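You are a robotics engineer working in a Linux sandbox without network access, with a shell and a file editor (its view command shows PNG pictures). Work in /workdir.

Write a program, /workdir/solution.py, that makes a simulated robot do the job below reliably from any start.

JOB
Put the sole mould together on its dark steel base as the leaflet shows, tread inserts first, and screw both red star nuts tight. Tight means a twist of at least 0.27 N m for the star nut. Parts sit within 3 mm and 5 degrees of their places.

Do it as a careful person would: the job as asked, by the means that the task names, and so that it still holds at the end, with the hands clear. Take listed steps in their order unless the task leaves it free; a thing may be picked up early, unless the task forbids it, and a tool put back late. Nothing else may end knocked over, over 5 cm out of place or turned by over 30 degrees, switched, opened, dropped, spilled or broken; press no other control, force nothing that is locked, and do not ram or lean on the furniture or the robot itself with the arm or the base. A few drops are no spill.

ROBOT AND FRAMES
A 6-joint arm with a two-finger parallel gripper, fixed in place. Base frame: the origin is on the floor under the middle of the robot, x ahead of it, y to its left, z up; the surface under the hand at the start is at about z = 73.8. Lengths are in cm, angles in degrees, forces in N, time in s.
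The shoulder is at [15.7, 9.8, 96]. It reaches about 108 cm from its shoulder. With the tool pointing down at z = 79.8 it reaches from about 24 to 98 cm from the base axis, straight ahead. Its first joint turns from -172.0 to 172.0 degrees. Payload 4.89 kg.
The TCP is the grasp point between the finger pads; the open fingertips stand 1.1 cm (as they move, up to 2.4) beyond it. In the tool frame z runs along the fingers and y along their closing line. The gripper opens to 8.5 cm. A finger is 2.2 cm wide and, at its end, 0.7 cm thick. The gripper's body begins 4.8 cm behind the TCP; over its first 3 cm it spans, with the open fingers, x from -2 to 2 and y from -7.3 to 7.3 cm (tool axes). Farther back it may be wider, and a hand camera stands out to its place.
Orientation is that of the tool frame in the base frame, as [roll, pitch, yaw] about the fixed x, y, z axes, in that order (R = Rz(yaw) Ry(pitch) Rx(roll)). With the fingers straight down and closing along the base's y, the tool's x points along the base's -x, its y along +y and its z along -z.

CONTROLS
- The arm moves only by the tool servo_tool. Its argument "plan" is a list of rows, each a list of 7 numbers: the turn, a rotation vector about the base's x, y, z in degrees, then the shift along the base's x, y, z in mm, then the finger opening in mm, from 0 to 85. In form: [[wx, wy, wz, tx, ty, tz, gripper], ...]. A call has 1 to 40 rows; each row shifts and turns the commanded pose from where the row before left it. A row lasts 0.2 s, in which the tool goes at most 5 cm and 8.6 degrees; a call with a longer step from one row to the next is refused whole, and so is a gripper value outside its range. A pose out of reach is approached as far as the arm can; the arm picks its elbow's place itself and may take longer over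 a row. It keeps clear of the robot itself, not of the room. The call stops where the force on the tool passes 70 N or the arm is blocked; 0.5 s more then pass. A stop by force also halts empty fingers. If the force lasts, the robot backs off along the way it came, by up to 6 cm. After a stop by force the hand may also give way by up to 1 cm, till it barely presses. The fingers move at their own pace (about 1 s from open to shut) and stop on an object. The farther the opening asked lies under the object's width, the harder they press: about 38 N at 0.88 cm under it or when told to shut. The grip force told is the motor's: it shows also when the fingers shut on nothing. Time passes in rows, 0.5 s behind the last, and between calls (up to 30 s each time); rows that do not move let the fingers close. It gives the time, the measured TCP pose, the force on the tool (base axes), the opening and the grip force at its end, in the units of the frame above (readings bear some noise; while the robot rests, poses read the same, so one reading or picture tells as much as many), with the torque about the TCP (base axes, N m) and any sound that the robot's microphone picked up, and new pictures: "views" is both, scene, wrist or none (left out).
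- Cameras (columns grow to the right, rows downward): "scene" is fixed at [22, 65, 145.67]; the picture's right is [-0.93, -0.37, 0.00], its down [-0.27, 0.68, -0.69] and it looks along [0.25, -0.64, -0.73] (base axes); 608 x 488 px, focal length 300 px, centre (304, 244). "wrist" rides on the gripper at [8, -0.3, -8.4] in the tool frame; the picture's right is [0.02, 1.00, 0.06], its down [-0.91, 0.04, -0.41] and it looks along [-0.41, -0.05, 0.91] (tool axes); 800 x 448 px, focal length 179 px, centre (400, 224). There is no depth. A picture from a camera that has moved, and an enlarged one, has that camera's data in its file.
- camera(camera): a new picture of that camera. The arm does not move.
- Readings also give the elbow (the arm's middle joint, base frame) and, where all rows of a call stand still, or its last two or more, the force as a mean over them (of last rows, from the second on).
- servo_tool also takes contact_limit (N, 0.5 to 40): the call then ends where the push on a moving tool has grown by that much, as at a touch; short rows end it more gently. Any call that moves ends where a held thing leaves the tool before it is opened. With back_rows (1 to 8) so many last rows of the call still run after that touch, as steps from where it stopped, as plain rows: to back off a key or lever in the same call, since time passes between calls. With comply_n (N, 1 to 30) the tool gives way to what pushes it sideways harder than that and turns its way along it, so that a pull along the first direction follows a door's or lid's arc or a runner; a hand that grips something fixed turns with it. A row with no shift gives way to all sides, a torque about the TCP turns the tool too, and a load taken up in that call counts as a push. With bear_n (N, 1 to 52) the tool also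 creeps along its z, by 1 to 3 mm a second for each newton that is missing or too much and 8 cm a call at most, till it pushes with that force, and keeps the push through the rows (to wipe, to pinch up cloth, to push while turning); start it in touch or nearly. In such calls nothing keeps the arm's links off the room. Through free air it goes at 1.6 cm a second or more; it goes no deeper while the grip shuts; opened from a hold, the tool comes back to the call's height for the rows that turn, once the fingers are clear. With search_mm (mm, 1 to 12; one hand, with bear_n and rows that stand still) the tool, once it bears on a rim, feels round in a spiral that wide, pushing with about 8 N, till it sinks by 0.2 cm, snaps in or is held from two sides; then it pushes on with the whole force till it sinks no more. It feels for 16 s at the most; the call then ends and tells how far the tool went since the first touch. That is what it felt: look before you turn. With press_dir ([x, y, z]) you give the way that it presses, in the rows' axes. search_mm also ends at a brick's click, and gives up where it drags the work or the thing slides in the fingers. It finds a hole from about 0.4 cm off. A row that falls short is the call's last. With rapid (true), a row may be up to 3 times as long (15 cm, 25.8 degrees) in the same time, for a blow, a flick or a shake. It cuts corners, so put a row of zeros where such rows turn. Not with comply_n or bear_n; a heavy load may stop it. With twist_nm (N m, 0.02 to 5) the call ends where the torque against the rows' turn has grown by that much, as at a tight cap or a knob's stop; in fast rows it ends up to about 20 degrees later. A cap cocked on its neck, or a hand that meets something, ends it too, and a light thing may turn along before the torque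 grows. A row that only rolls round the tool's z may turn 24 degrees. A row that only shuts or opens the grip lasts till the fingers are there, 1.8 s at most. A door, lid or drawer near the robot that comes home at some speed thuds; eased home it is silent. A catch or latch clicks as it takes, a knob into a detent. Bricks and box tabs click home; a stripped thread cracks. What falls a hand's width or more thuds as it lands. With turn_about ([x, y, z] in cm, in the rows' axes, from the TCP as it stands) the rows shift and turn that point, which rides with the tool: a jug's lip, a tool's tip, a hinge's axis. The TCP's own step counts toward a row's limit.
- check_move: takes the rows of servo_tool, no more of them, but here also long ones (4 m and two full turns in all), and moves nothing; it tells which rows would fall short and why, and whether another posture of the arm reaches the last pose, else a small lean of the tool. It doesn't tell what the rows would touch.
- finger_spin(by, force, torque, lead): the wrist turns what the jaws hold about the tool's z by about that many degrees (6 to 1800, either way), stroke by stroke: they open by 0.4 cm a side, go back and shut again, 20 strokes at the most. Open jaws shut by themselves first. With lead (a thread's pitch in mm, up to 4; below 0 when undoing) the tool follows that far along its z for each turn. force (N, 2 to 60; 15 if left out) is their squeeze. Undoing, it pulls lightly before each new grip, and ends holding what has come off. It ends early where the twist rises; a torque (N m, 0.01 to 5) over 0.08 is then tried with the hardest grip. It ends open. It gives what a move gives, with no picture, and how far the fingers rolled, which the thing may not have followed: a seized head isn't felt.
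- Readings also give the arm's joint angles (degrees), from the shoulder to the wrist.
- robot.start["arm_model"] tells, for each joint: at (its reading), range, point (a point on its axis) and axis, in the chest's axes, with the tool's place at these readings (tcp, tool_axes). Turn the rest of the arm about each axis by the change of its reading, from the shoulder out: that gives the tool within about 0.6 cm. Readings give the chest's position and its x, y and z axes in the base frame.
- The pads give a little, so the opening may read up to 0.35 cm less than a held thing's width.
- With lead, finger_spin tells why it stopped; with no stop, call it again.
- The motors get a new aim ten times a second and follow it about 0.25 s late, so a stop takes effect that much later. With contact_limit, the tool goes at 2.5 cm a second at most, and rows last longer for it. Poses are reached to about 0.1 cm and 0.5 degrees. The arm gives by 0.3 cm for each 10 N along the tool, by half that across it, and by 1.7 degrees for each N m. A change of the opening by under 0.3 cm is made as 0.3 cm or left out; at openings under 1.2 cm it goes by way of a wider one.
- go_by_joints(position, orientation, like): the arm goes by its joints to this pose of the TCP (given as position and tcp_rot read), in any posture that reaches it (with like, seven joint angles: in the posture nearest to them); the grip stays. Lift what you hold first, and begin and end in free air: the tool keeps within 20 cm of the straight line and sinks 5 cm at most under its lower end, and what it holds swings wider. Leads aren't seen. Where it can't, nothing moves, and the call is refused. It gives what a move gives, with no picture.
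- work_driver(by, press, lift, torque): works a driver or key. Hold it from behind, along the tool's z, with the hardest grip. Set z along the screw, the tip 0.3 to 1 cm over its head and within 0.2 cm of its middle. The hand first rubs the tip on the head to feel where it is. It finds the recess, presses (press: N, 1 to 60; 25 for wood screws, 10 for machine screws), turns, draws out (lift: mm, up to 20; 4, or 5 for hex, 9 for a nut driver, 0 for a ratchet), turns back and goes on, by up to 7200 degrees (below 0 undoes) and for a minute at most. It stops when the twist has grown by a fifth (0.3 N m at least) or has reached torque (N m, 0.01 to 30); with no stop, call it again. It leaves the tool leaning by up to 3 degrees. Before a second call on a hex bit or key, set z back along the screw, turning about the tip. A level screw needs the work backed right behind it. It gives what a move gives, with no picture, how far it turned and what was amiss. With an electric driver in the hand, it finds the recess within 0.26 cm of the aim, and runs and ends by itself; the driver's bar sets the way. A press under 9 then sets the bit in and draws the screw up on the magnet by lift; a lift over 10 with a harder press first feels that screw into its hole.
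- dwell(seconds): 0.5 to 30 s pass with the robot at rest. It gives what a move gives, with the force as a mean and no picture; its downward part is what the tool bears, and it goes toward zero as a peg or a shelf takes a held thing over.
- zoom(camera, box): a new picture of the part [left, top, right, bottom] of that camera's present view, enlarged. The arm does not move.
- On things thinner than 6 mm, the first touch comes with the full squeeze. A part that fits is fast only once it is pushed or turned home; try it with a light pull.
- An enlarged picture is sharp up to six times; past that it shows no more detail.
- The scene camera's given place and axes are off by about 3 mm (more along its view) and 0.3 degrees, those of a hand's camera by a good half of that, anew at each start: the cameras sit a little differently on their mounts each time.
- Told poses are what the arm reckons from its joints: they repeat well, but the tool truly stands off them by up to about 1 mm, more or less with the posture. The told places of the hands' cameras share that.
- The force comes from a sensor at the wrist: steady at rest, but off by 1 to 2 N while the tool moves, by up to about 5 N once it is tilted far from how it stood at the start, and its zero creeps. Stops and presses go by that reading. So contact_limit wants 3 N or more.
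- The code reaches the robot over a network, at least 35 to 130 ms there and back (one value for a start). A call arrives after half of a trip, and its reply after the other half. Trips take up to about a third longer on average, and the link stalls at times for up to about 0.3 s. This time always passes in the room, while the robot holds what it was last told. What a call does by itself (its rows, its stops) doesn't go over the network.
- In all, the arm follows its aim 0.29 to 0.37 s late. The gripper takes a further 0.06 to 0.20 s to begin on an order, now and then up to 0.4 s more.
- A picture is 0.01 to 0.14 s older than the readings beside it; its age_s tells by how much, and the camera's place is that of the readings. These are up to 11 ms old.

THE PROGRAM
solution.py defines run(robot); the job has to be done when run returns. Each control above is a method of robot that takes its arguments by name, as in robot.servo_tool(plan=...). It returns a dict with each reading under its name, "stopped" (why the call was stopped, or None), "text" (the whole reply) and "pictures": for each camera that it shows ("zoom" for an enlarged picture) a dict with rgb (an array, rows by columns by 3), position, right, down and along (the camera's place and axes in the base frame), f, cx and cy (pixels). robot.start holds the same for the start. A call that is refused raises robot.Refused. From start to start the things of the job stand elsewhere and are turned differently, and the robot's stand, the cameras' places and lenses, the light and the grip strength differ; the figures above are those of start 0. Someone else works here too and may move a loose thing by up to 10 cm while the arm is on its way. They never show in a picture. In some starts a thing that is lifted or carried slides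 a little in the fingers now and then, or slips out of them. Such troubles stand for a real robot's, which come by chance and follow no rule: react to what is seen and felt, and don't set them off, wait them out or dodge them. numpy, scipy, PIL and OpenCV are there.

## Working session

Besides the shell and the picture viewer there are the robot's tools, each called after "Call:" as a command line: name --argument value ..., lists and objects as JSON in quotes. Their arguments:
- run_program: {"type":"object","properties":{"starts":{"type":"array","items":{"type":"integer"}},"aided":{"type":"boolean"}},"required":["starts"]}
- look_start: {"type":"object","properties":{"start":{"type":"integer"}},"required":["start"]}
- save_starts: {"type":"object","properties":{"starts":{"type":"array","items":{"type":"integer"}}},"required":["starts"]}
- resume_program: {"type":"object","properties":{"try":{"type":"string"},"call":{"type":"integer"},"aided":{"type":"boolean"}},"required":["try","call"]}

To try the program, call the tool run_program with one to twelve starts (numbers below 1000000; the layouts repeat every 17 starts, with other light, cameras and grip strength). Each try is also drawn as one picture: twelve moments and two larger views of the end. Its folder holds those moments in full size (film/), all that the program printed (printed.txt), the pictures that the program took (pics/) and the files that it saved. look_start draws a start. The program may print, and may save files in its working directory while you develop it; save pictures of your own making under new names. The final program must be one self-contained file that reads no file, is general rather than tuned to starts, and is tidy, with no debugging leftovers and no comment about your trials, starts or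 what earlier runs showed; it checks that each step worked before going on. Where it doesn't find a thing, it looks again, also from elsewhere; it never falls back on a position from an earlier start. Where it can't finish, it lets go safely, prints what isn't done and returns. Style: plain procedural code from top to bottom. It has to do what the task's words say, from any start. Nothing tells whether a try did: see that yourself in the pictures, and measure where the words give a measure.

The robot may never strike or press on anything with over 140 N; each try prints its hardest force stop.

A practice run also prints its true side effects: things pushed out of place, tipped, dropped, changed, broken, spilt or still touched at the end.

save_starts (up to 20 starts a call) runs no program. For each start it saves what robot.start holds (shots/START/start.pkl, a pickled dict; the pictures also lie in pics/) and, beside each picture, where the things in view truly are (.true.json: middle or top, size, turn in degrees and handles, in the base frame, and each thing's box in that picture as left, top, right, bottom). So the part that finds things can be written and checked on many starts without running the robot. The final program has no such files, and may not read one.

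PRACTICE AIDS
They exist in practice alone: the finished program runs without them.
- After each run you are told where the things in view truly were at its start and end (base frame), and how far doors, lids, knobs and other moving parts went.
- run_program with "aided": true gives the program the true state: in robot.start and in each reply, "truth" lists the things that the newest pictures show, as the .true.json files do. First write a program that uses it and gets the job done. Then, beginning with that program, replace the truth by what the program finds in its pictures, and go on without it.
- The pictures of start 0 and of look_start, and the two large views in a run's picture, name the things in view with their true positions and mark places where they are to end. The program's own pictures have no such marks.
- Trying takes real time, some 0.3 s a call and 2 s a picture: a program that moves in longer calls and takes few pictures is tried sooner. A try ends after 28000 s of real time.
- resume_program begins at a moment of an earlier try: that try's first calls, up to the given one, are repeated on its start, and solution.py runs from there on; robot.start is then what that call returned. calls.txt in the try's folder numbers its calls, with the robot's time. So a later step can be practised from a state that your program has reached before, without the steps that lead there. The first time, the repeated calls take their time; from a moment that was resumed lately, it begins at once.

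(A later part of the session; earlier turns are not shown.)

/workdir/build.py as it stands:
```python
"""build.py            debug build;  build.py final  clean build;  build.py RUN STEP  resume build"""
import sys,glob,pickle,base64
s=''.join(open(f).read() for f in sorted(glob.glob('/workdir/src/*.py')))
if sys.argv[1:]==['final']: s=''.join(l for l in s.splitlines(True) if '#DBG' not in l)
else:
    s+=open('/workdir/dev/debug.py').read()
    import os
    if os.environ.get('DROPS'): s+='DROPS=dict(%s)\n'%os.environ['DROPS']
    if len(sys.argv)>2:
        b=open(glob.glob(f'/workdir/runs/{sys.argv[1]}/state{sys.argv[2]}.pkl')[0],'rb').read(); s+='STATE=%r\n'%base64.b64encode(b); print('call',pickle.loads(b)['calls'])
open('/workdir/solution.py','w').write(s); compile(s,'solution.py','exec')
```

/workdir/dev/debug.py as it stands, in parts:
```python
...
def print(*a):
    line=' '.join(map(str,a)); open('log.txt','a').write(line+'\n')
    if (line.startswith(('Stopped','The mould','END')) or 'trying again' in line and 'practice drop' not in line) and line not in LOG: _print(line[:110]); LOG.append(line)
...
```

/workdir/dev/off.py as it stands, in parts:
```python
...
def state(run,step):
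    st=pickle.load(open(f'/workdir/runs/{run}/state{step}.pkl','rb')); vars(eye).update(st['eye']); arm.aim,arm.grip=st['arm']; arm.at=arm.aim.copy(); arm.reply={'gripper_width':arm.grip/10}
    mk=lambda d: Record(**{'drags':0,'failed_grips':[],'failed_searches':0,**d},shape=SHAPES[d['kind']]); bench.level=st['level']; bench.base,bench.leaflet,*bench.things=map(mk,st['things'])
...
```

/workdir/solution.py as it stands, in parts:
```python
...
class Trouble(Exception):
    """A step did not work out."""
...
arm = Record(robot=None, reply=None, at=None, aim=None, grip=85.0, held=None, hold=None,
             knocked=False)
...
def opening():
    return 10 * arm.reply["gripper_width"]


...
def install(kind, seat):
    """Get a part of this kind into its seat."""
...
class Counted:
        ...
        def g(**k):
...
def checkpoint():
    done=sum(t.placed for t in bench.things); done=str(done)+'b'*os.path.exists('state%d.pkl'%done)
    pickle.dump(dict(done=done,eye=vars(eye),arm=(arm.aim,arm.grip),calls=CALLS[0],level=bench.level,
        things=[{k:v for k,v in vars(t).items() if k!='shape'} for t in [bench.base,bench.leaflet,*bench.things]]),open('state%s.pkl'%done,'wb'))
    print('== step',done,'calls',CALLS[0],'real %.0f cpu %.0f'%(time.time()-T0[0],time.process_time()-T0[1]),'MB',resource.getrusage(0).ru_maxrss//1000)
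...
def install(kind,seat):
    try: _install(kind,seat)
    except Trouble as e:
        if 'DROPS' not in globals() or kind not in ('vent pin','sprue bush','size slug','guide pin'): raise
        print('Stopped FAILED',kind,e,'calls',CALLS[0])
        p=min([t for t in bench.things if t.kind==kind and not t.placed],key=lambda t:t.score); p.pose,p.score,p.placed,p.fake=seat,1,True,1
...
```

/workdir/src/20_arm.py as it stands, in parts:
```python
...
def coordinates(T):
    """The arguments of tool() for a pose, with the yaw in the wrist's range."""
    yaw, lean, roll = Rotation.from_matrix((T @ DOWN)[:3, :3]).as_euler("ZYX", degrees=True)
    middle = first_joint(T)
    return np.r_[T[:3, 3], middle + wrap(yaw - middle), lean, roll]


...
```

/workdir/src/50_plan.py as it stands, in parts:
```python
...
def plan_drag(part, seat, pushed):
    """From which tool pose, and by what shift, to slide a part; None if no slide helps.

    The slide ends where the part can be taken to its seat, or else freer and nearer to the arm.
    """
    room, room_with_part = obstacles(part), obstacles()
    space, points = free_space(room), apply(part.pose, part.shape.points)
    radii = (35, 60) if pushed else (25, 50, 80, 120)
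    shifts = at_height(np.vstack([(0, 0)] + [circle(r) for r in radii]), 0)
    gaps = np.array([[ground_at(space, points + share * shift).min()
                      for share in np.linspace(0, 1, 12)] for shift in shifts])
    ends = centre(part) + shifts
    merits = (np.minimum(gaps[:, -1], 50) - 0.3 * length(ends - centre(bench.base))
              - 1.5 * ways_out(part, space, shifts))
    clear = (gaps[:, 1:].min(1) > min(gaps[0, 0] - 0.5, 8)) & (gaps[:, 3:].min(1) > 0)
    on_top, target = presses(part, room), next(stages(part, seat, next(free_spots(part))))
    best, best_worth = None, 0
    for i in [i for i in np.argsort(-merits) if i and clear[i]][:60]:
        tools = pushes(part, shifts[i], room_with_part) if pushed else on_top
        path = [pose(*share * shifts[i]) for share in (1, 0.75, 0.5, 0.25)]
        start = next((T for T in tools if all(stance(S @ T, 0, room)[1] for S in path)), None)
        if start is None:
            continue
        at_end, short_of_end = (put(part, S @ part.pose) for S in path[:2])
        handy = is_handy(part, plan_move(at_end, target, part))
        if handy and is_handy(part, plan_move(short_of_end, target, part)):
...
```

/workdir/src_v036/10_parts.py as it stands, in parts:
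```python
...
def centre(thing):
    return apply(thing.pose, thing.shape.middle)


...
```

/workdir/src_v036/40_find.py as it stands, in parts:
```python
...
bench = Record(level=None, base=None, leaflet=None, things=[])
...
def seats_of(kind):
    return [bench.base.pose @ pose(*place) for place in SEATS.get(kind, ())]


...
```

Call:
run_program --starts '[90,93,95,99,102]' --aided true

```text
start 90: the program ran to its end; ended at 595 s after 322 calls; force stops 0; side effects: none; picture: runs/039_start90/film.png
truly, at the start (base frame, cm): toe tread insert middle [69.5, 10.5, 73.5], turned -149.0 degrees; waist tread insert middle [45.3, 10.6, 73.5], turned 42.0 degrees; heel tread insert middle [49.3, 44.1, 73.5], turned -136.0 degrees; copper size slug middle [69.2, 42.9, 73.7], turned 130.0 degrees; green dotted mould wall middle [71.9, -41.3, 73.8], turned 60.0 degrees; orange dotted mould wall middle [51.8, 22.0, 73.8], turned 5.0 degrees; mould top plate middle [52.0, -48.8, 74.3], turned 87.0 degrees; guide pin middle [81.5, 33.5, 76.0], turned 178.0 degrees; vent pin middle [72.0, 46.0, 74.1], turned -104.0 degrees; sprue bush middle [80.1, -6.9, 74.7], turned -107.0 degrees; clamp collar middle [87.7, 22.2, 73.5], turned -173.0 degrees; guide pin middle [83.9, -30.6, 76.0], turned 178.0 degrees; guide pin middle [83.7, -35.6, 76.0], turned 178.0 degrees; vent pin middle [54.3, -28.3, 74.1], turned 150.0 degrees; clamp collar middle [44.9, -9.0, 73.5], turned -77.0 degrees; star nut middle [64.5, 38.1, 74.1], turned 6.0 degrees
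truly, at the end (base frame, cm): toe tread insert middle [65.2, -11.1, 75.9], turned -92.0 degrees; waist tread insert middle [65.4, -5.8, 75.9], turned -92.0 degrees; heel tread insert middle [65.6, 0.0, 75.9], turned -92.0 degrees; copper size slug middle [65.3, -5.7, 76.1], turned 85.0 degrees; green dotted mould wall middle [62.6, -5.2, 76.2], turned -92.0 degrees; orange dotted mould wall middle [68.3, -5.5, 76.2], turned -92.0 degrees; mould top plate middle [52.0, -48.8, 74.3], turned 87.0 degrees; guide pin middle [61.3, 1.8, 76.2], turned 148.0 degrees; guide pin middle [70.1, 1.4, 76.2], turned 148.0 degrees; vent pin middle [72.0, 46.0, 74.1], turned -104.0 degrees; sprue bush middle [80.1, -6.9, 74.7], turned -107.0 degrees; clamp collar middle [87.7, 22.2, 73.5], turned -173.0 degrees; guide pin middle [69.5, -12.5, 76.2], turned -169.0 degrees; guide pin middle [60.8, -12.2, 76.2], turned 177.0 degrees; vent pin middle [54.3, -28.3, 74.1], turned 150.0 degrees; clamp collar middle [44.9, -9.0, 73.5], turned -77.0 degrees
size slug: the fingers did not close on it; trying again
Stopped: end of push test. Not done: top plate, vent pin, sprue bush, collar, star nut, tightening the nuts.
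END calls 322 real 520 cpu 85 MB 268

start 93: the program ran to its end; ended at 553 s after 301 calls; force stops 0; side effects: none; picture: runs/039_start93/film.png
truly, at the start (base frame, cm): toe tread insert middle [46.7, -4.9, 74.3], turned -5.0 degrees; waist tread insert middle [63.8, 55.0, 74.3], turned -9.0 degrees; heel tread insert middle [39.4, 22.6, 74.3], turned -9.0 degrees; copper size slug middle [86.4, -25.9, 74.5], turned 167.0 degrees; green dotted mould wall middle [55.0, -14.6, 74.5], turned 18.0 degrees; orange dotted mould wall middle [63.7, 38.4, 74.5], turned -84.0 degrees; mould top plate middle [50.2, -38.2, 75.0], turned -94.0 degrees; guide pin middle [68.5, 45.3, 76.7], turned -177.0 degrees; guide pin middle [68.7, 40.3, 76.7], turned -177.0 degrees; vent pin middle [74.2, 32.8, 74.8], turned 8.0 degrees; sprue bush middle [46.3, 49.4, 75.4], turned 2.0 degrees; clamp collar middle [46.6, 44.5, 74.3], turned 64.0 degrees; guide pin middle [76.7, -23.4, 76.7], turned -177.0 degrees; vent pin middle [80.2, -24.9, 74.8], turned -81.0 degrees; clamp collar middle [45.9, 8.7, 74.3], turned -22.0 degrees; star nut middle [34.4, 9.3, 74.9], turned -14.0 degrees
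truly, at the end (base frame, cm): toe tread insert middle [56.2, -0.7, 76.7], turned -88.0 degrees; waist tread insert middle [55.8, 4.7, 76.7], turned -87.0 degrees; heel tread insert middle [55.5, 10.6, 76.7], turned -87.0 degrees; copper size slug middle [55.9, 4.7, 76.9], turned -180.0 degrees; green dotted mould wall middle [52.9, 5.0, 76.9], turned -87.0 degrees; orange dotted mould wall middle [58.7, 5.4, 76.9], turned -87.0 degrees; mould top plate middle [50.2, -38.2, 75.0], turned -94.0 degrees; guide pin middle [51.1, 12.0, 76.9], turned 150.0 degrees; guide pin middle [60.0, 12.4, 76.9], turned 168.0 degrees; vent pin middle [74.2, 32.8, 74.8], turned 8.0 degrees; sprue bush middle [46.3, 49.4, 75.4], turned 2.0 degrees; clamp collar middle [46.6, 44.5, 74.3], turned 64.0 degrees; guide pin middle [60.5, -1.6, 76.9], turned -163.0 degrees; guide pin middle [51.8, -2.0, 76.9], turned -165.0 degrees; vent pin middle [80.2, -24.9, 74.8], turned -81.0 degrees; clamp collar middle [45.9, 8.7, 74.3], turned -22.0 degrees
toe insert: it is no longer where it was; trying again
Stopped: end of push test. Not done: top plate, vent pin, sprue bush, collar, star nut, tightening the nuts.
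END calls 301 real 518 cpu 96 MB 272

start 95: the program ran to its end; ended at 474 s after 274 calls; force stops 0; side effects: none; picture: runs/039_start95/film.png
truly, at the start (base frame, cm): toe tread insert middle [49.6, 4.6, 73.5], turned 162.0 degrees; waist tread insert middle [87.7, 51.0, 73.5], turned 40.0 degrees; heel tread insert middle [78.0, 0.0, 73.5], turned 98.0 degrees; copper size slug middle [57.2, 43.5, 73.7], turned -137.0 degrees; green dotted mould wall middle [79.0, -15.4, 73.7], turned 88.0 degrees; orange dotted mould wall middle [49.8, 25.2, 73.7], turned 82.0 degrees; mould top plate middle [50.7, -29.7, 74.2], turned -121.0 degrees; guide pin middle [78.8, 44.4, 75.9], turned -177.0 degrees; guide pin middle [79.0, 39.4, 75.9], turned -177.0 degrees; vent pin middle [65.5, 27.3, 74.1], turned -163.0 degrees; sprue bush middle [76.7, 10.8, 74.6], turned 73.0 degrees; clamp collar middle [56.0, -5.4, 73.5], turned 68.0 degrees; guide pin middle [86.9, -19.3, 75.9], turned -177.0 degrees; guide pin middle [87.1, -24.3, 75.9], turned -177.0 degrees; clamp collar middle [62.9, 25.8, 73.5], turned 142.0 degrees; star nut middle [58.7, 29.7, 74.1], turned -75.0 degrees
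truly, at the end (base frame, cm): toe tread insert middle [66.5, -1.6, 75.9], turned -87.0 degrees; waist tread insert middle [66.2, 3.9, 75.9], turned -87.0 degrees; heel tread insert middle [65.9, 9.7, 75.9], turned -87.0 degrees; copper size slug middle [66.2, 3.9, 76.1], turned 180.0 degrees; green dotted mould wall middle [63.4, 4.1, 76.1], turned -87.0 degrees; orange dotted mould wall middle [69.0, 4.4, 76.1], turned -87.0 degrees; mould top plate middle [50.7, -29.7, 74.2], turned -121.0 degrees; guide pin middle [61.5, 11.0, 76.1], turned 168.0 degrees; guide pin middle [70.3, 11.4, 76.1], turned 168.0 degrees; vent pin middle [65.5, 27.3, 74.1], turned -163.0 degrees; sprue bush middle [76.7, 10.8, 74.6], turned 73.0 degrees; clamp collar middle [56.0, -5.4, 73.5], turned 68.0 degrees; guide pin middle [70.9, -2.6, 76.1], turned -162.0 degrees; guide pin middle [62.2, -3.0, 76.1], turned -162.0 degrees; vent pin middle [86.0, 4.0, 74.1], turned -176.0 degrees; clamp collar middle [62.9, 25.8, 73.5], turned 142.0 degrees
Stopped: end of push test. Not done: top plate, vent pin, sprue bush, collar, star nut, tightening the nuts.
END calls 274 real 462 cpu 82 MB 267

start 99: the program ran to its end; ended at 566 s after 329 calls; force stops 0; side effects: none; picture: runs/039_start99/film.png
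truly, at the start (base frame, cm): toe tread insert middle [64.9, 42.1, 74.3], turned 88.0 degrees; waist tread insert middle [85.8, 28.4, 74.3], turned -13.0 degrees; heel tread insert middle [72.9, 1.4, 74.3], turned 137.0 degrees; copper size slug middle [43.1, 28.3, 74.5], turned 57.0 degrees; green dotted mould wall middle [41.9, 3.2, 74.6], turned -34.0 degrees; orange dotted mould wall middle [72.7, -43.2, 74.6], turned -111.0 degrees; mould top plate middle [45.5, -20.7, 75.1], turned -4.0 degrees; guide pin middle [73.2, 40.2, 76.8], turned -178.0 degrees; guide pin middle [73.4, 35.2, 76.8], turned -178.0 degrees; vent pin middle [50.0, 8.5, 74.9], turned 79.0 degrees; sprue bush middle [63.9, 36.5, 75.5], turned -3.0 degrees; clamp collar middle [64.6, 21.6, 74.3], turned 46.0 degrees; guide pin middle [80.9, -28.5, 76.8], turned -178.0 degrees; vent pin middle [73.4, -4.4, 74.9], turned -128.0 degrees; clamp collar middle [69.4, 10.2, 74.3], turned 22.0 degrees; star nut middle [75.7, 14.9, 74.9], turned -102.0 degrees
truly, at the end (base frame, cm): toe tread insert middle [60.6, -5.6, 76.7], turned -88.0 degrees; waist tread insert middle [60.3, -0.2, 76.7], turned -88.0 degrees; heel tread insert middle [60.0, 5.7, 76.7], turned -88.0 degrees; copper size slug middle [60.2, -0.2, 76.9], turned 28.0 degrees; green dotted mould wall middle [57.4, 0.1, 77.0], turned -87.0 degrees; orange dotted mould wall middle [63.1, 0.3, 77.0], turned -88.0 degrees; mould top plate middle [45.5, -20.7, 75.1], turned -4.0 degrees; guide pin middle [55.6, 7.0, 77.0], turned 153.0 degrees; guide pin middle [64.4, 7.3, 77.0], turned 152.0 degrees; vent pin middle [50.0, 8.5, 74.9], turned 79.0 degrees; sprue bush middle [63.9, 36.5, 75.5], turned -3.0 degrees; clamp collar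 middle [64.6, 21.6, 74.3], turned 46.0 degrees; guide pin middle [64.9, -6.6, 77.0], turned -163.0 degrees; guide pin middle [56.2, -6.9, 77.0], turned -153.0 degrees; vent pin middle [73.4, -4.4, 74.9], turned -128.0 degrees; clamp collar middle [69.4, 10.2, 74.3], turned 22.0 degrees
heel insert: the fingers did not close on it; trying again
Stopped: end of push test. Not done: top plate, vent pin, sprue bush, collar, star nut, tightening the nuts.
END calls 329 real 486 cpu 70 MB 268

start 102: the program ran to its end; ended at 720 s after 354 calls; force stops 0; side effects: none; picture: runs/039_start102/film.png
truly, at the start (base frame, cm): toe tread insert middle [72.8, 40.5, 74.2], turned -149.0 degrees; waist tread insert middle [55.5, 34.2, 74.2], turned -34.0 degrees; heel tread insert middle [93.9, 25.7, 74.2], turned 10.0 degrees; copper size slug middle [55.4, -8.9, 74.4], turned 26.0 degrees; green dotted mould wall middle [67.2, 22.8, 74.5], turned -115.0 degrees; orange dotted mould wall middle [71.4, -46.2, 74.5], turned 67.0 degrees; mould top plate middle [53.5, -35.8, 75.0], turned 167.0 degrees; guide pin middle [82.7, 34.2, 76.7], turned 174.0 degrees; guide pin middle [82.2, 29.2, 76.7], turned 174.0 degrees; vent pin middle [88.0, 30.6, 74.8], turned -90.0 degrees; sprue bush middle [92.6, 39.8, 75.4], turned -55.0 degrees; clamp collar middle [49.0, 0.8, 74.2], turned 75.0 degrees; guide pin middle [81.2, -30.0, 76.7], turned 174.0 degrees; guide pin middle [80.7, -34.9, 76.7], turned 174.0 degrees; vent pin middle [72.8, -50.8, 74.8], turned 131.0 degrees; clamp collar middle [90.0, 35.9, 74.2], turned -80.0 degrees
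truly, at the end (base frame, cm): toe tread insert middle [63.7, -9.4, 76.6], turned -95.0 degrees; waist tread insert middle [64.2, -4.1, 76.6], turned -96.0 degrees; heel tread insert middle [64.7, 1.7, 76.6], turned -96.0 degrees; copper size slug middle [64.2, -4.1, 76.8], turned 11.0 degrees; green dotted mould wall middle [61.4, -3.3, 76.9], turned -96.0 degrees; orange dotted mould wall middle [67.2, -3.9, 76.9], turned -96.0 degrees; mould top plate middle [53.5, -35.8, 75.0], turned 167.0 degrees; guide pin middle [60.6, 3.8, 76.9], turned 161.0 degrees; guide pin middle [69.3, 2.9, 76.9], turned 160.0 degrees; vent pin middle [88.0, 30.6, 74.8], turned -90.0 degrees; sprue bush middle [92.6, 39.8, 75.4], turned -55.0 degrees; clamp collar middle [49.0, 0.8, 74.2], turned 75.0 degrees; guide pin middle [68.0, -11.1, 76.9], turned -171.0 degrees; guide pin middle [59.2, -10.2, 76.9], turned -170.0 degrees; vent pin middle [72.8, -50.8, 74.8], turned 131.0 degrees; clamp collar middle [90.0, 35.9, 74.2], turned -80.0 degrees
Stopped: end of push test. Not done: top plate, vent pin, sprue bush, collar, star nut, tightening the nuts.
END calls 354 real 641 cpu 135 MB 267
```

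```bash
cd /workdir && for d in runs/039*; do echo $d; grep -h -A12 "^drag" $d/log.txt | awk '/^drag/||/dragged/|| / t [0-9]/' | cut -c1-150; done; cat /tmp/mc.txt | sed "s/'(slow [0-9]*)',* *//g" | cut -c1-330
```

```text
runs/039_start102
drag pushed heel insert t 118.7 calls 59 [940.11 257.9  741.95] [979.63 246.71 763.67 128.    45.    -0.  ] [-26.81  22.5    0.  ]
  dragged [-26.49  22.65   0.31] [2.1, 3.3, 3.6] None
drag  heel insert t 204.5 calls 80 [923.73 271.86 741.68] [921.95 273.15 772.08 144.    30.     0.  ] [51.42 61.28  0.  ]
  dragged [52.84 61.09  0.38] [-2.7, -1.3, 21.9] None
drag pushed heel insert t 283.7 calls 99 [976.94 333.33 741.7 ] [972.83 297.33 765.11   8.   -20.     0.  ] [10.42 59.09  0.  ]
  dragged [11.07 59.41  0.29] [1.2, 0.1, 3.5] None
drag  heel insert t 325.9 calls 117 [985.61 385.15 741.64] [985.66 385.17 772.14  24.   -25.    -0.  ] [-27.36  75.18   0.  ]
  dragged [-25.78  75.62   0.05] [2.8, -0.5, 22.9] None
heel insert t 362.9 calls 134 at [958.36 461.42 741.75] tilt 0 cost 14.5 pick [958.97 461.45 762.61  11.32 -30.     0.  ] gaps 6 6 put [647.04  14.43 
runs/039_start90
drag pushed toe insert t 170.0 calls 87 [699.09 105.72 735.84] [654.82 121.84 757.64 -64.     5.     0.  ] [59.09 10.42  0.  ]
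  dragged [58.38 10.76 -0.44] [0.0, 0.0, 0.3] None
toe insert t 228.4 calls 105 at [732.56 102.85 735.78] tilt 0 cost 7.9 pick [739.33 104.4  751.69   7.98  -0.     0.  ] gaps 6 3 put [ 653.52 -101.86 
runs/039_start93
drag pushed orange wall t 407.2 calls 232 [644.95 388.22 744.98] [641.15 272.81 764.13  -0.     5.     0.  ] [-10.42  59.09   0.  ]
  dragged [-11.63  59.14  -0.24] [-1.2, -0.5, -0.4] None
orange wall t 462.0 calls 248 at [645.23 445.11 745.71] tilt 1 cost 17.7 pick [647.3  491.82 768.07  90.42 -10.     0.  ] gaps 3 6 put [595.14 103.22 
runs/039_start95
drag pushed waist insert t 49.7 calls 35 [879.21 509.25 734.52] [925.75 491.82 757.86  -8.   -30.     0.  ] [-56.38  20.52   0.  ]
  dragged [-53.25  19.16   0.05] [-0.3, 0.0, 0.2] stopped in row 23: the force on the tool changed by as much as was asked; the commanded pose now lie
waist insert t 111.0 calls 51 at [847.09 531.33 734.19] tilt 0 cost 11.4 pick [843.34 526.77 753.16  48.23 -10.     0.  ] gaps 6 6 put [660.73  42.45 
runs/039_start99
drag pushed waist insert t 51.0 calls 35 [860.51 281.45 743.55] [898.19 267.31 764.59 104.    50.     0.  ] [-22.5   26.81   0.  ]
  dragged [-22.89  26.99  -0.39] [1.9, -2.3, 0.6] None
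waist insert t 116.0 calls 52 at [841.44 298.85 743.22] tilt 0 cost 7.7 pick [832.89 300.12 760.42 -10.07   0.     0.  ] gaps 6 6 put [601.7    4.28 7
odd 0 heel insert 0 [992. 244.] ['!slow 7 hand 29 knuckle 67 [987. 248. 832. -40. -40.   0.]', 'drag heel insert [-14.  79.]@-40/-40', 'push heel insert [ 0. 60.]@-0/-20', 'drag heel insert [ 0. 80.]@32/-30', 'push heel insert [-56.  21.]@8/-40', 'drag heel insert [-118.  -21.]@24/-20', 'heel insert:0 lean -0 gap 6']
odd 0 heel insert 1 [1001.  228.] ['!slow 6 hand 24 knuckle 61 [987. 242. 832. -48. -40.  -0.]', 'drag heel insert [-40.  69.]@-48/-40', 'push heel insert [21. 56.]@136/40', 'drag heel insert [  0. 120.]@40/-35', 'push heel insert [-30.  18.]@24/-35', 'drag heel insert [-113.  -41.]@24/-30', 'heel insert:0 lean 0 gap 6']
odd 0 heel insert 3 [993. 225.] ['!slow 8 hand 26 knuckle 60 [988. 243. 832. -48. -40.  -0.]', 'drag heel insert [-40.  69.]@-48/-40', 'push heel insert [-27. -22.]@-0/-20', '!slow 9 hand 28 knuckle 112 [934. 277. 832.   8. -20.   0.]', '!slow 9 hand 28 knuckle 112 [934. 277. 832.   8. -20.   0.]', 'drag heel insert [40. 69.]@8/
odd 0 heel insert 4 [952. 328.] ['drag heel insert [25. 43.]@16/-20', 'push heel insert [ 0. 60.]@-0/-25', 'drag heel insert [-104.   60.]@24/-25', 'push heel insert [-46. -39.]@32/-20', 'heel insert:0 lean 0 gap 6']
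odd 6 waist insert 3 [910. 436.] ['drag waist insert [-51. -61.]@16/-15', '!slow 7 hand 24 knuckle 96 [867. 373. 772. -13.  -0.   0.]', 'waist insert:0 lean -0 gap 6']
odd 6 size slug 1 [808. 261.] ['!slow 5 hand 14 knuckle 170 [808. 261. 779.  53.  -0.   0.]', 'size slug:0 lean -0 gap 3']
odd 6 size slug 3 [814. 303.] ['!slow 9 hand 17 knuckle 157 [814. 303. 779. -64.  -0.  -0.]', 'size slug:0 lean -0 gap 3']
odd 6 size slug 4 [829. 318.] ['!slow 7 hand 31 knuckle 168 [830. 317. 781. -36. -20.  -0.]', 'size slug:0 lean -20 gap 6']
odd 10 heel insert 0 [828.  75.] ['!slow 9 hand 34 knuckle 196 [827.  78. 754. -71.  -0.   0.]', 'heel insert:0 lean -0 gap 6']
odd 10 heel insert 3 [852. -52.] ['!slow 8 hand 20 knuckle 196 [859. -54. 753.   8. -10.   0.]', 'heel insert:1 lean -10 gap 6', 'heel insert:0 lean -0 gap 6']
odd 14 waist insert 5 [941. 305.] ['!slow 8 hand 30 knuckle 73 [940. 305. 823. -14. -10.   0.]', '!slow 10 hand 38 knuckle 162 [929. 301. 956. -14. -10.   0.]', 'waist insert:0 lean -10 gap 6']
```

```bash
cd /workdir && pkill -f t53.py; python - <<'E'
def sub(f,a,b):
    s=open(f).read(); assert s.count(a)==1,(f,a,s.count(a)); open(f,'w').write(s.replace(a,b))
P='src/50_plan.py'
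sub(P,'radii = (35, 60) if pushed else (25, 50, 80, 120)','radii = (35, 60) if pushed else (14, 25, 50, 80, 120)')
sub(P,'for i in [i for i in np.argsort(-merits) if i and clear[i]][:60]:','for i in [i for i in np.argsort(-merits) if i and clear[i]]:')
E
cd dev; cat > t55.py <<'E'
from off import *
state('039_start102','c80'); P=[t for t in bench.things if t.kind=='heel insert'][0]; P.score=.9; print(centre(P)); t0=time.time()
s=plan_drag(P,seats_of('heel insert')[0],0); print(coordinates(s[0]),s[1],time.time()-t0)
E
python t55.py;  (FAR=1 nohup python t53.py insert,slug 6 0 15 12 9 11 13 16  > /tmp/mc.txt 2>&1 &) ; (FAR=1 nohup python t53.py insert,slug 6 3 6 10 14 1 2 4 5 7 8 > /tmp/mc2.txt 2>&1 &) ; sleep 500; cat /tmp/mc.txt /tmp/mc2.txt| sed "s/'(slow [0-9]*)',* *//g; s/'!slow[^']*',* *//g" | cut -c1-330
```

```text
[923.85 272.06 741.71]
[927.34 269.13 771.81 -40.   -15.     0.  ] [ 0. 14.  0.] 5.5895373821258545
odd 0 heel insert 0 [992. 244.] ['drag heel insert [-14.  79.]@-40/-40', 'push heel insert [ 0. 60.]@-0/-20', 'drag heel insert [ 0. 80.]@32/-30', 'push heel insert [-56.  21.]@8/-40', 'drag heel insert [-118.  -21.]@24/-20', 'heel insert:0 lean -0 gap 6']
odd 0 heel insert 1 [1001.  228.] ['drag heel insert [-40.  69.]@-48/-40', 'push heel insert [21. 56.]@136/40', 'drag heel insert [  0. 120.]@40/-35', 'push heel insert [-30.  18.]@24/-35', 'drag heel insert [-113.  -41.]@24/-30', 'heel insert:0 lean 0 gap 6']
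odd 0 heel insert 3 [993. 225.] ['drag heel insert [-40.  69.]@-48/-40', 'push heel insert [-27. -22.]@-0/-20', 'drag heel insert [-11.   9.]@24/-5', 'heel insert:0 lean 0 gap 6']
odd 0 heel insert 4 [952. 328.] ['drag heel insert [25. 43.]@16/-20', 'push heel insert [ 0. 60.]@-0/-25', 'drag heel insert [-104.   60.]@24/-25', 'push heel insert [-46. -39.]@32/-20', 'heel insert:0 lean 0 gap 6']
odd 15 heel insert 3 [ 982. -401.] ['drag heel insert [-47.  17.]@-160/35', 'push heel insert [-30. -52.]@-144/35', 'drag heel insert [ -21. -118.]@-32/-25', 'push heel insert [-56. -21.]@-16/-30', 'drag heel insert [-120.    0.]@-48/-15', 'heel insert:0 lean -0 gap 6']
odd 6 waist insert 3 [910. 436.] ['drag waist insert [-51. -61.]@16/-15', 'waist insert:0 lean -0 gap 6']
odd 6 size slug 1 [808. 261.] ['size slug:0 lean -0 gap 3']
odd 6 size slug 3 [814. 303.] ['size slug:0 lean -0 gap 3']
odd 6 size slug 4 [829. 318.] ['size slug:0 lean -20 gap 6']
odd 10 heel insert 0 [828.  75.] ['heel insert:0 lean -0 gap 6']
odd 10 heel insert 3 [852. -52.] ['heel insert:1 lean -10 gap 6', 'heel insert:0 lean -0 gap 6']
odd 14 waist insert 5 [941. 305.] ['waist insert:0 lean -10 gap 6']
odd 7 size slug 4 [807. -69.] ['size slug:0 lean -10 gap 3']
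odd 8 size slug 1 [ 904. -194.] ['!FAST 19 hand 83 knuckle 245 [ 900. -146. 1038.  -13.    0.    0.]', '!FAST 19 hand 106 knuckle 246 [ 900. -195. 1035.   71.  -30.    0.]', 'size slug:0 lean -30 gap 6']
odd 8 size slug 2 [ 927. -260.] ['!FAST 21 hand 70 knuckle 231 [ 893. -204. 1021.  -17.    0.   -0.]', '!FAST 21 hand 70 knuckle 231 [ 893. -204. 1021.  -17.    0.   -0.]', 'size slug:0 lean -0 gap 6']
odd 8 size slug 4 [ 913. -192.] ['!FAST 21 hand 83 knuckle 246 [ 898. -142. 1038.  -13.   -0.    0.]', '!FAST 21 hand 101 knuckle 254 [ 878. -186. 1035.   81.  -30.    0.]', 'size slug:0 lean -30 gap 6']
0 of 85
```

```bash
cd /workdir && sleep 60; tail -2 /tmp/mc.txt /tmp/mc2.txt 2>/dev/null | cut -c1-200; grep -c FAIL /tmp/mc.txt /tmp/mc2.txt; pkill -f t53.py; python build.py final && awk 'length>100' solution.py; wc -l solution.py; python -m pyflakes solution.py 2>&1 | head; grep -n "DBG\|dump_\|shot(\|checkpoint\|open(" solution.py; cp -r src src_v040; sed -n '/^def pokes/,/^def look_at/p' solution.py
```

```text
/tmp/mc.txt:0
/tmp/mc2.txt:0
1886 solution.py
python3.13: No module named pyflakes
def pokes(spots, room):
    """The best tool poses that put the tips of the shut fingers at one of these spots."""
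    tools = [tool(*spot, yaw, lean) @ pose(11 * np.sign(lean), 0, -fingertip(0))
             for spot, lean, yaw in product(spots, range(-50, 51, 5), range(0, 360, 8))]
    costs = np.array([stance(T, 0, room)[0] for T in tools])
    return [tools[i] for i in np.argsort(costs)[:60] if costs[i] < np.inf]


def presses(part, room):
    """The best tool poses in which the shut fingers press on a part, at or near its middle."""
    top = np.r_[centre(part)[:2], apply(part.pose, part.shape.points)[:, 2].max()]
    around = [top + offset for offset in at_height(circle(13, n=8), 0)
              if within(part.shape.body, apply(inverse(part.pose), top + 1.4 * offset))]
    return pokes([top], room) or pokes(around, room)


def pushes(part, shift, room):
    """The best tool poses from which the shut fingers push a part along a shift."""
    frame = pose(*centre(part)[:2], bench.level, heading(shift))
    along, across, _ = apply(inverse(frame) @ part.pose, part.shape.points).T
    sides = [side for side in (0, -15, 15) if across.min() < side < across.max()]
    spots = apply(frame, [(along[abs(across - side) < 12].min() - 14, side, 2) for side in sides])
    spots = spots[ground_at(room.safe, spots) < bench.level + 1]
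    return pokes(spots[:1], room) or pokes(spots[1:], room)


def ways_out(part, space, shifts):
    """How far a part has still to slide round obstacles after each shift, to lie free in reach."""
    steps = np.arange(-250, 251, 5)
    grid, size = corners([steps, steps, [0]]), (len(steps), len(steps))
    gaps = np.min([ground_at(space, grid + p) for p in apply(part.pose, part.shape.points)], 0)
    radii = length((centre(part) + grid - SHOULDER)[:, :2])
    reached, distances = ((gaps > 30) & (radii < UPRIGHT_REACH)).reshape(size), np.zeros(size)
    for _ in steps:
        distances += 5 * ~reached
        reached = ndimage.binary_dilation(reached, mask=(gaps > 9).reshape(size))
    return ndimage.map_coordinates(distances, (shifts[:, :2].T - steps[0]) / 5, order=0)


def plan_drag(part, seat, pushed):
    """From which tool pose, and by what shift, to slide a part; None if no slide helps.

    The slide ends where the part can be taken to its seat, or else freer and nearer to the arm.
    """
    room, room_with_part = obstacles(part), obstacles()
    space, points = free_space(room), apply(part.pose, part.shape.points)
    radii = (35, 60) if pushed else (14, 25, 50, 80, 120)
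    shifts = at_height(np.vstack([(0, 0)] + [circle(r) for r in radii]), 0)
    gaps = np.array([[ground_at(space, points + share * shift).min()
                      for share in np.linspace(0, 1, 12)] for shift in shifts])
    ends = centre(part) + shifts
    merits = (np.minimum(gaps[:, -1], 50) - 0.3 * length(ends - centre(bench.base))
              - 1.5 * ways_out(part, space, shifts))
    clear = (gaps[:, 1:].min(1) > min(gaps[0, 0] - 0.5, 8)) & (gaps[:, 3:].min(1) > 0)
    on_top, target = presses(part, room), next(stages(part, seat, next(free_spots(part))))
    best, best_worth = None, 0
    for i in [i for i in np.argsort(-merits) if i and clear[i]]:
        tools = pushes(part, shifts[i], room_with_part) if pushed else on_top
        path = [pose(*share * shifts[i]) for share in (1, 0.75, 0.5, 0.25)]
        start = next((T for T in tools if all(stance(S @ T, 0, room)[1] for S in path)), None)
        if start is None:
            continue
        at_end, short_of_end = (put(part, S @ part.pose) for S in path[:2])
        handy = is_handy(part, plan_move(at_end, target, part))
        if handy and is_handy(part, plan_move(short_of_end, target, part)):
            return start, shifts[i]
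        worth = 2 if handy else merits[i] > merits[0] + 3
        if worth > best_worth:
            best, best_worth = (start, shifts[i]), worth
    return best


def lies_over(upper, lower):
    """Whether some of one thing is straight above the other."""
    overlap = any(hidden(apply(a.pose, a.shape.points), centre(a) + far * UP, [b]).any()
                  for a, b, far in ((upper, lower, -5000), (lower, upper, 5000)))
    return overlap and centre(upper)[2] > centre(lower)[2]


def first_plan(part, seat, *without):
    """The first move on the part's shortest way to its seat (None: aside), if there is one."""
    for spot in free_spots(part):
        for target in stages(part, seat, spot):
            way = plan_move(part, target, *without)
            if way:
                return way
    return None


def leeway(T, heights):
    """How far the hand and what it holds stay above a map of heights, at a tool pose."""
    points = [finger_points(round(width)) for width in (opening(), arm.grip)]
    if arm.held:
        points.append(apply(arm.hold, arm.held.shape.points))
    return min(headroom(heights, apply(T, np.vstack(points))), headroom(heights, arm_points(T)) + 7)


def route(goal):
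    """The legs that lead to the goal, over and round the obstacles: (passes close by, end)."""
    heights = obstacles(arm.held).wide
    cruising = np.maximum(heights, bench.level + 30) + 12
    vicinity = cv2.dilate(heights, np.ones((25, 25)))
    routes = []
    for back in (0, 60, 120, 200):
        front = bench.leaflet.pose[0, 3] - back
        stops = [pose(min(0, front - T[0, 3])) @ T for T in (arm.aim, goal) if back]
        stops = [arm.aim, *stops, goal]
        height = max(T[2, 3] - leeway(T, cruising)
                     for A, B in zip(stops, stops[1:]) for T in between(A, B, 15))
        stops = [within_reach(raised(T, max(0, height - T[2, 3]))) for T in stops]
        legs = [(any(leeway(T, vicinity) < 0 for T in between(A, B, 15)), B)
                for A, B in zip([arm.aim, *stops], [*stops, goal])]
        routes.append((height + 0.3 * back + 300 * sum(close for close, _ in legs), legs))
    return min(routes, key=lambda r: r[0])[1]

# ---------------------------------------------------------------- looking around

STATIONS = [(48, 430), (42, 770), (15, 770), (-15, 770), (-42, 770), (-48, 430), (0, 410)]


def travel(goal):
    """Go to a tool pose; slowly and by feel close to obstacles, or once the hand has met one."""
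    for slow, legs in groupby(route(goal), key=lambda leg: leg[0] or arm.knocked):
        options = {"contact_limit": 15} if slow else {}
        if not move(*[end for _, end in legs], step=32 if arm.held else 48, rest=3, **options):
            arm.knocked |= not slow and "held thing" not in arm.reply["stopped"]
            raise Trouble("the arm was stopped on its way: " + arm.reply["stopped"])


def look_at(point, radius):
```

Call:
run_program --starts '[117,118,119,120,121,122]'

```text
start 117: the program ran to its end; ended at 1430 s after 619 calls; force stops 0; side effects: none; picture: runs/040_start117/film.png
truly, at the start (base frame, cm): toe tread insert middle [68.6, 36.1, 74.8], turned -152.0 degrees; waist tread insert middle [79.4, 45.1, 74.8], turned 164.0 degrees; heel tread insert middle [91.3, -38.8, 74.8], turned 58.0 degrees; copper size slug middle [54.6, -17.3, 75.0], turned -173.0 degrees; green dotted mould wall middle [75.2, 15.9, 75.0], turned -74.0 degrees; orange dotted mould wall middle [77.4, -41.5, 75.0], turned -88.0 degrees; mould top plate middle [56.6, -48.3, 75.5], turned -54.0 degrees; guide pin middle [83.0, 30.9, 77.2], turned 177.0 degrees; guide pin middle [82.8, 25.9, 77.2], turned 177.0 degrees; vent pin middle [68.1, 17.9, 75.3], turned 73.0 degrees; sprue bush middle [71.1, 30.4, 75.9], turned -9.0 degrees; clamp collar middle [77.5, -17.5, 74.8], turned -137.0 degrees; guide pin middle [84.8, -33.3, 77.2], turned 177.0 degrees; vent pin middle [62.9, -26.3, 75.3], turned 150.0 degrees; clamp collar middle [75.1, -6.2, 74.8], turned -33.0 degrees; star nut middle [60.8, 15.5, 75.4], turned 17.0 degrees
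truly, at the end (base frame, cm): green dotted mould wall middle [63.7, -7.7, 77.4], turned -92.0 degrees; orange dotted mould wall middle [69.4, -8.0, 77.4], turned -93.0 degrees; mould top plate middle [66.5, -7.9, 79.3], turned -93.0 degrees; guide pin middle [62.5, -0.6, 77.4], turned 146.0 degrees; guide pin middle [71.3, -1.0, 77.4], turned 147.0 degrees; vent pin middle [66.3, -13.0, 79.1], turned 136.0 degrees; sprue bush middle [66.5, -7.8, 80.0], turned -42.0 degrees; clamp collar middle [66.0, -18.9, 79.4], turned -141.0 degrees; guide pin middle [70.6, -15.0, 77.4], turned 177.0 degrees; guide pin middle [61.8, -14.6, 77.4], turned 177.0 degrees; vent pin middle [66.8, -2.7, 79.1], turned 102.0 degrees; clamp collar middle [67.2, 3.2, 79.4], turned -34.0 degrees; star nut middle [67.1, 3.3, 80.9], turned 123.0 degrees; star nut middle [66.0, -18.9, 80.9], turned 152.0 degrees; mould leaflet middle [93.3, -8.6, 87.6], turned -90.0 degrees
star nut: the fingers did not close on it; trying again
The mould is assembled and both star nuts are tight.

start 118: the program ran to its end; ended at 1381 s after 622 calls; force stops 0; side effects: none; picture: runs/040_start118/film.png
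truly, at the start (base frame, cm): toe tread insert middle [43.0, 47.9, 73.9], turned 58.0 degrees; waist tread insert middle [67.0, -4.1, 73.9], turned -135.0 degrees; heel tread insert middle [57.4, 46.6, 73.9], turned 59.0 degrees; green dotted mould wall middle [54.6, 34.3, 74.1], turned 3.0 degrees; orange dotted mould wall middle [66.2, -33.5, 74.1], turned -91.0 degrees; mould top plate middle [45.5, -42.9, 74.6], turned -157.0 degrees; guide pin middle [70.9, 35.0, 76.3], turned 179.0 degrees; guide pin middle [70.8, 30.0, 76.3], turned 179.0 degrees; vent pin middle [71.4, 7.8, 74.4], turned 154.0 degrees; sprue bush middle [45.2, 19.2, 75.0], turned -95.0 degrees; clamp collar middle [44.6, 1.2, 73.9], turned 29.0 degrees; guide pin middle [75.0, -29.0, 76.3], turned 179.0 degrees; guide pin middle [74.9, -34.0, 76.3], turned 179.0 degrees; vent pin middle [71.2, -20.3, 74.4], turned 164.0 degrees; clamp collar middle [46.7, -22.1, 73.9], turned 63.0 degrees; star nut middle [81.6, 41.7, 74.5], turned -87.0 degrees
truly, at the end (base frame, cm): green dotted mould wall middle [53.0, -4.1, 76.5], turned -91.0 degrees; orange dotted mould wall middle [58.8, -4.3, 76.5], turned -91.0 degrees; mould top plate middle [55.9, -4.2, 78.4], turned 89.0 degrees; guide pin middle [51.6, 2.8, 76.5], turned 150.0 degrees; guide pin middle [60.4, 2.6, 76.5], turned 150.0 degrees; vent pin middle [55.9, 1.0, 78.2], turned 76.0 degrees; sprue bush middle [55.8, -4.2, 79.1], turned -124.0 degrees; clamp collar middle [56.0, 6.8, 78.5], turned 43.0 degrees; guide pin middle [60.1, -11.3, 76.5], turned 179.0 degrees; guide pin middle [51.4, -11.2, 76.5], turned 179.0 degrees; vent pin middle [55.8, -9.4, 78.2], turned 90.0 degrees; clamp collar middle [55.8, -15.3, 78.5],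 turned 82.0 degrees; star nut middle [56.0, 6.8, 80.0], turned -24.0 degrees; star nut middle [55.7, -15.4, 80.0], turned 136.0 degrees; mould leaflet middle [84.2, -2.3, 86.7], turned -91.0 degrees
heel insert: the arm was stopped on its way: stopped in row 4: the held thing left the tool; the commanded pose is now the measured one; trying again
size slug: the fingers did not close on it; trying again
star nut: it has shifted too far in the fingers; trying again
star nut: it has shifted too far in the fingers; trying again
The mould is assembled and both star nuts are tight.

start 119: the program ran to its end; ended at 1534 s after 637 calls; force stops 0; side effects: none; picture: runs/040_start119/film.png
truly, at the start (base frame, cm): toe tread insert middle [72.8, 40.5, 74.2], turned -149.0 degrees; waist tread insert middle [55.5, 34.2, 74.2], turned -34.0 degrees; heel tread insert middle [93.9, 25.7, 74.2], turned 10.0 degrees; copper size slug middle [55.4, -8.9, 74.4], turned 26.0 degrees; green dotted mould wall middle [67.2, 22.8, 74.5], turned -115.0 degrees; orange dotted mould wall middle [71.4, -46.2, 74.5], turned 67.0 degrees; mould top plate middle [53.5, -35.8, 75.0], turned 167.0 degrees; guide pin middle [82.7, 34.2, 76.7], turned 174.0 degrees; guide pin middle [82.2, 29.2, 76.7], turned 174.0 degrees; sprue bush middle [92.6, 39.8, 75.4], turned -55.0 degrees; clamp collar middle [49.0, 0.8, 74.2], turned 75.0 degrees; guide pin middle [81.2, -30.0, 76.7], turned 174.0 degrees; guide pin middle [80.7, -34.9, 76.7], turned 174.0 degrees; vent pin middle [72.8, -50.8, 74.8], turned 131.0 degrees; clamp collar middle [90.0, 35.9, 74.2], turned -80.0 degrees; star nut middle [74.4, 10.5, 74.8], turned 82.0 degrees
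truly, at the end (base frame, cm): green dotted mould wall middle [61.4, -3.3, 76.9], turned -95.0 degrees; orange dotted mould wall middle [67.1, -3.8, 76.9], turned -96.0 degrees; mould top plate middle [64.2, -3.6, 78.8], turned 84.0 degrees; guide pin middle [60.6, 3.8, 76.9], turned 160.0 degrees; guide pin middle [69.4, 2.9, 76.9], turned 163.0 degrees; vent pin middle [64.7, 1.6, 78.6], turned 177.0 degrees; sprue bush middle [64.2, -3.6, 79.5], turned -65.0 degrees; guide pin middle [67.9, -11.0, 76.9], turned -174.0 degrees; guide pin middle [59.2, -10.1, 76.9], turned -171.0 degrees; vent pin middle [63.7, -8.8, 78.6], turned 94.0 degrees; clamp collar middle [63.2, -14.7, 78.8], turned -117.0 degrees; star nut middle [65.4, 7.4, 80.3], turned 155.0 degrees; star nut middle [63.2, -14.7, 80.3], turned -133.0 degrees; mould leaflet middle [90.3, -1.3, 87.0], turned -98.0 degrees
The mould is assembled and both star nuts are tight.

start 120: the program ran to its end; ended at 1345 s after 613 calls; force stops 0; side effects: none; picture: runs/040_start120/film.png
truly, at the start (base frame, cm): toe tread insert middle [63.2, 42.6, 74.3], turned -3.0 degrees; waist tread insert middle [34.8, 1.1, 74.3], turned -81.0 degrees; heel tread insert middle [34.9, -6.0, 74.3], turned -172.0 degrees; copper size slug middle [41.7, 34.7, 74.5], turned -145.0 degrees; green dotted mould wall middle [62.6, -40.3, 74.5], turned -97.0 degrees; orange dotted mould wall middle [64.6, 19.7, 74.5], turned -89.0 degrees; mould top plate middle [39.5, -32.0, 75.0], turned -4.0 degrees; guide pin middle [70.4, 29.8, 76.7], turned -177.0 degrees; guide pin middle [70.6, 24.8, 76.7], turned -177.0 degrees; vent pin middle [58.2, 22.7, 74.8], turned 54.0 degrees; sprue bush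 middle [55.4, 17.7, 75.4], turned 127.0 degrees; clamp collar middle [70.2, -10.8, 74.3], turned 156.0 degrees; guide pin middle [78.1, -33.9, 76.7], turned -177.0 degrees; guide pin middle [78.4, -38.9, 76.7], turned -177.0 degrees; vent pin middle [74.7, -33.2, 74.8], turned 119.0 degrees; clamp collar middle [79.1, 31.9, 74.3], turned -63.0 degrees
truly, at the end (base frame, cm): green dotted mould wall middle [54.8, -10.4, 76.9], turned -88.0 degrees; orange dotted mould wall middle [60.5, -10.1, 76.9], turned -87.0 degrees; mould top plate middle [57.6, -10.3, 78.8], turned -88.0 degrees; guide pin middle [52.9, -3.5, 76.9], turned 137.0 degrees; guide pin middle [61.7, -3.1, 76.9], turned 168.0 degrees; vent pin middle [57.4, -5.0, 78.6], turned -35.0 degrees; sprue bush middle [57.6, -10.2, 79.5], turned 124.0 degrees; guide pin middle [62.3, -17.1, 76.9], turned 168.0 degrees; guide pin middle [53.5, -17.5, 76.9], turned -178.0 degrees; vent pin middle [57.8, -15.4, 78.6], turned 48.0 degrees; clamp collar middle [58.1, -21.5, 78.9], turned -119.0 degrees; star nut middle [58.1, -21.4, 80.4], turned 173.0 degrees; star nut middle [57.1, 0.8, 80.4], turned -112.0 degrees; mould leaflet middle [87.7, -8.3, 87.1], turned -91.0 degrees
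The mould is assembled and both star nuts are tight.

start 121: the program ran to its end; ended at 1461 s after 670 calls; force stops 0; side effects: none; picture: runs/040_start121/film.png
truly, at the start (base frame, cm): toe tread insert middle [35.7, 2.2, 74.9], turned 77.0 degrees; waist tread insert middle [34.9, -12.6, 74.9], turned 132.0 degrees; heel tread insert middle [77.2, 27.9, 74.9], turned 148.0 degrees; copper size slug middle [69.4, -34.7, 75.1], turned 62.0 degrees; green dotted mould wall middle [72.9, -62.2, 75.1], turned 166.0 degrees; orange dotted mould wall middle [68.7, -12.8, 75.1], turned -98.0 degrees; mould top plate middle [42.2, -50.3, 75.6], turned 180.0 degrees; guide pin middle [69.6, 23.4, 77.3], turned 179.0 degrees; guide pin middle [69.5, 18.4, 77.3], turned 179.0 degrees; vent pin middle [77.5, 8.3, 75.4], turned 110.0 degrees; sprue bush middle [58.0, 31.2, 76.0], turned 26.0 degrees; clamp collar middle [59.1, -31.9, 74.9], turned -82.0 degrees; guide pin middle [73.5, -40.6, 77.3], turned 179.0 degrees; guide pin middle [73.5, -45.6, 77.3], turned 179.0 degrees; vent pin middle [66.6, -32.1, 75.4], turned 23.0 degrees; clamp collar middle [63.5, 27.9, 74.9], turned 24.0 degrees
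truly, at the end (base frame, cm): green dotted mould wall middle [51.6, -15.7, 77.5], turned -90.0 degrees; orange dotted mould wall middle [57.4, -15.8, 77.5], turned -91.0 degrees; mould top plate middle [54.4, -15.8, 79.4], turned 89.0 degrees; guide pin middle [50.2, -8.7, 77.5], turned 134.0 degrees; guide pin middle [59.0, -8.9, 77.5], turned 145.0 degrees; vent pin middle [54.3, -20.9, 79.2], turned 32.0 degrees; sprue bush middle [54.5, -15.7, 80.1], turned -44.0 degrees; guide pin middle [58.8, -22.9, 77.5], turned -170.0 degrees; guide pin middle [50.0, -22.8, 77.5], turned 179.0 degrees; vent pin middle [54.5, -10.5, 79.2], turned -8.0 degrees; clamp collar middle [54.3, -26.9, 79.5], turned -34.0 degrees; star nut middle [54.6, -4.7, 80.9], turned 115.0 degrees; star nut middle [54.3, -26.9, 81.0], turned 51.0 degrees; mould leaflet middle [86.6, -19.2, 87.7], turned -91.0 degrees
The mould is assembled and both star nuts are tight.

start 122: the program ran to its end; ended at 1386 s after 570 calls; force stops 0; side effects: none; picture: runs/040_start122/film.png
truly, at the start (base frame, cm): toe tread insert middle [72.4, 42.3, 75.3], turned -23.0 degrees; waist tread insert middle [88.9, 28.5, 75.3], turned 77.0 degrees; heel tread insert middle [46.1, 38.9, 75.3], turned 36.0 degrees; copper size slug middle [68.6, -15.6, 75.5], turned -53.0 degrees; green dotted mould wall middle [61.7, -35.1, 75.5], turned 111.0 degrees; orange dotted mould wall middle [57.7, 24.0, 75.5], turned -76.0 degrees; mould top plate middle [38.1, -34.7, 76.0], turned -114.0 degrees; guide pin middle [71.6, 32.5, 77.7], turned 179.0 degrees; guide pin middle [71.5, 27.5, 77.7], turned 179.0 degrees; vent pin middle [66.7, 35.4, 75.8], turned -73.0 degrees; sprue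 bush middle [66.5, -3.6, 76.4], turned 55.0 degrees; clamp collar middle [49.8, 29.7, 75.3], turned 109.0 degrees; guide pin middle [75.6, -31.6, 77.7], turned 179.0 degrees; guide pin middle [75.5, -36.6, 77.7], turned 179.0 degrees; vent pin middle [65.8, -46.0, 75.5], turned -161.0 degrees; clamp collar middle [47.2, 4.2, 75.3], turned -15.0 degrees
truly, at the end (base frame, cm): green dotted mould wall middle [53.7, -6.7, 77.9], turned -91.0 degrees; orange dotted mould wall middle [59.3, -6.7, 77.9], turned -91.0 degrees; mould top plate middle [56.4, -6.7, 79.8], turned -91.0 degrees; guide pin middle [52.2, 0.3, 77.9], turned 145.0 degrees; guide pin middle [61.0, 0.2, 77.9], turned 145.0 degrees; vent pin middle [56.4, -1.4, 79.6], turned -164.0 degrees; sprue bush middle [56.4, -6.6, 80.5], turned 55.0 degrees; clamp collar middle [56.3, -17.8, 79.9], turned 64.0 degrees; guide pin middle [60.7, -13.8, 77.9], turned 180.0 degrees; guide pin middle [52.0, -13.7, 77.9], turned 179.0 degrees; vent pin middle [56.3, -11.8, 79.6], turned -120.0 degrees; star nut middle [56.3, -17.9, 81.4], turned 170.0 degrees; star nut middle [56.6, 4.3, 81.4], turned -68.0 degrees; mould leaflet middle [87.3, 1.2, 88.1], turned -94.0 degrees
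waist insert: the hand met something that was not seen; trying again
The mould is assembled and both star nuts are tight.
```

```bash
cd /workdir && cp solution.py /workdir/dev/solution_040.py && sed -n 34,75p runs/040_start122/calls.txt | tr '\n' ';'; python build.py && cat >> solution.py <<'E'
_move=move
def move(*g,**k):
    r=_move(*g,**k)
    if not r: print('  STOP',coordinates(arm.at),coordinates(g[-1]),k,arm.reply['contact_force'],arm.reply['ft_torque'],arm.reply['stopped'][:90],opening())
    return r
def assemble(*k):
    checkpoint(); install('waist insert',seats_of('waist insert')[0]); raise Trouble('end of test')
E
```

```text
34 55.0 s zoom;35 55.1 s zoom;36 86.7 s servo_tool;37 90.7 s servo_tool;38 99.1 s servo_tool;39 99.2 s zoom;40 101.2 s servo_tool;41 103.8 s servo_tool;42 104.8 s servo_tool;43 105.8 s servo_tool;44 108.4 s servo_tool;45 110.4 s servo_tool;46 118.4 s servo_tool;47 123.0 s servo_tool;48 125.2 s servo_tool;49 125.3 s zoom;50 128.1 s servo_tool;51 128.2 s zoom;52 132.6 s servo_tool;53 140.7 s servo_tool;54 140.8 s zoom;55 147.3 s servo_tool;56 148.8 s servo_tool;57 148.9 s zoom;58 151.1 s servo_tool;59 156.7 s servo_tool;60 156.8 s zoom;61 157.9 s servo_tool;62 160.6 s servo_tool;63 161.5 s servo_tool;64 162.6 s servo_tool;65 164.7 s servo_tool;66 166.3 s servo_tool;67 168.8 s servo_tool;68 176.3 s servo_tool;69 176.4 s zoom;70 178.3 s servo_tool;71 180.1 s servo_tool;72 181.3 s servo_tool;73 183.5 s servo_tool;74 185.9 s servo_tool;75 187.3 s servo_tool;
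```

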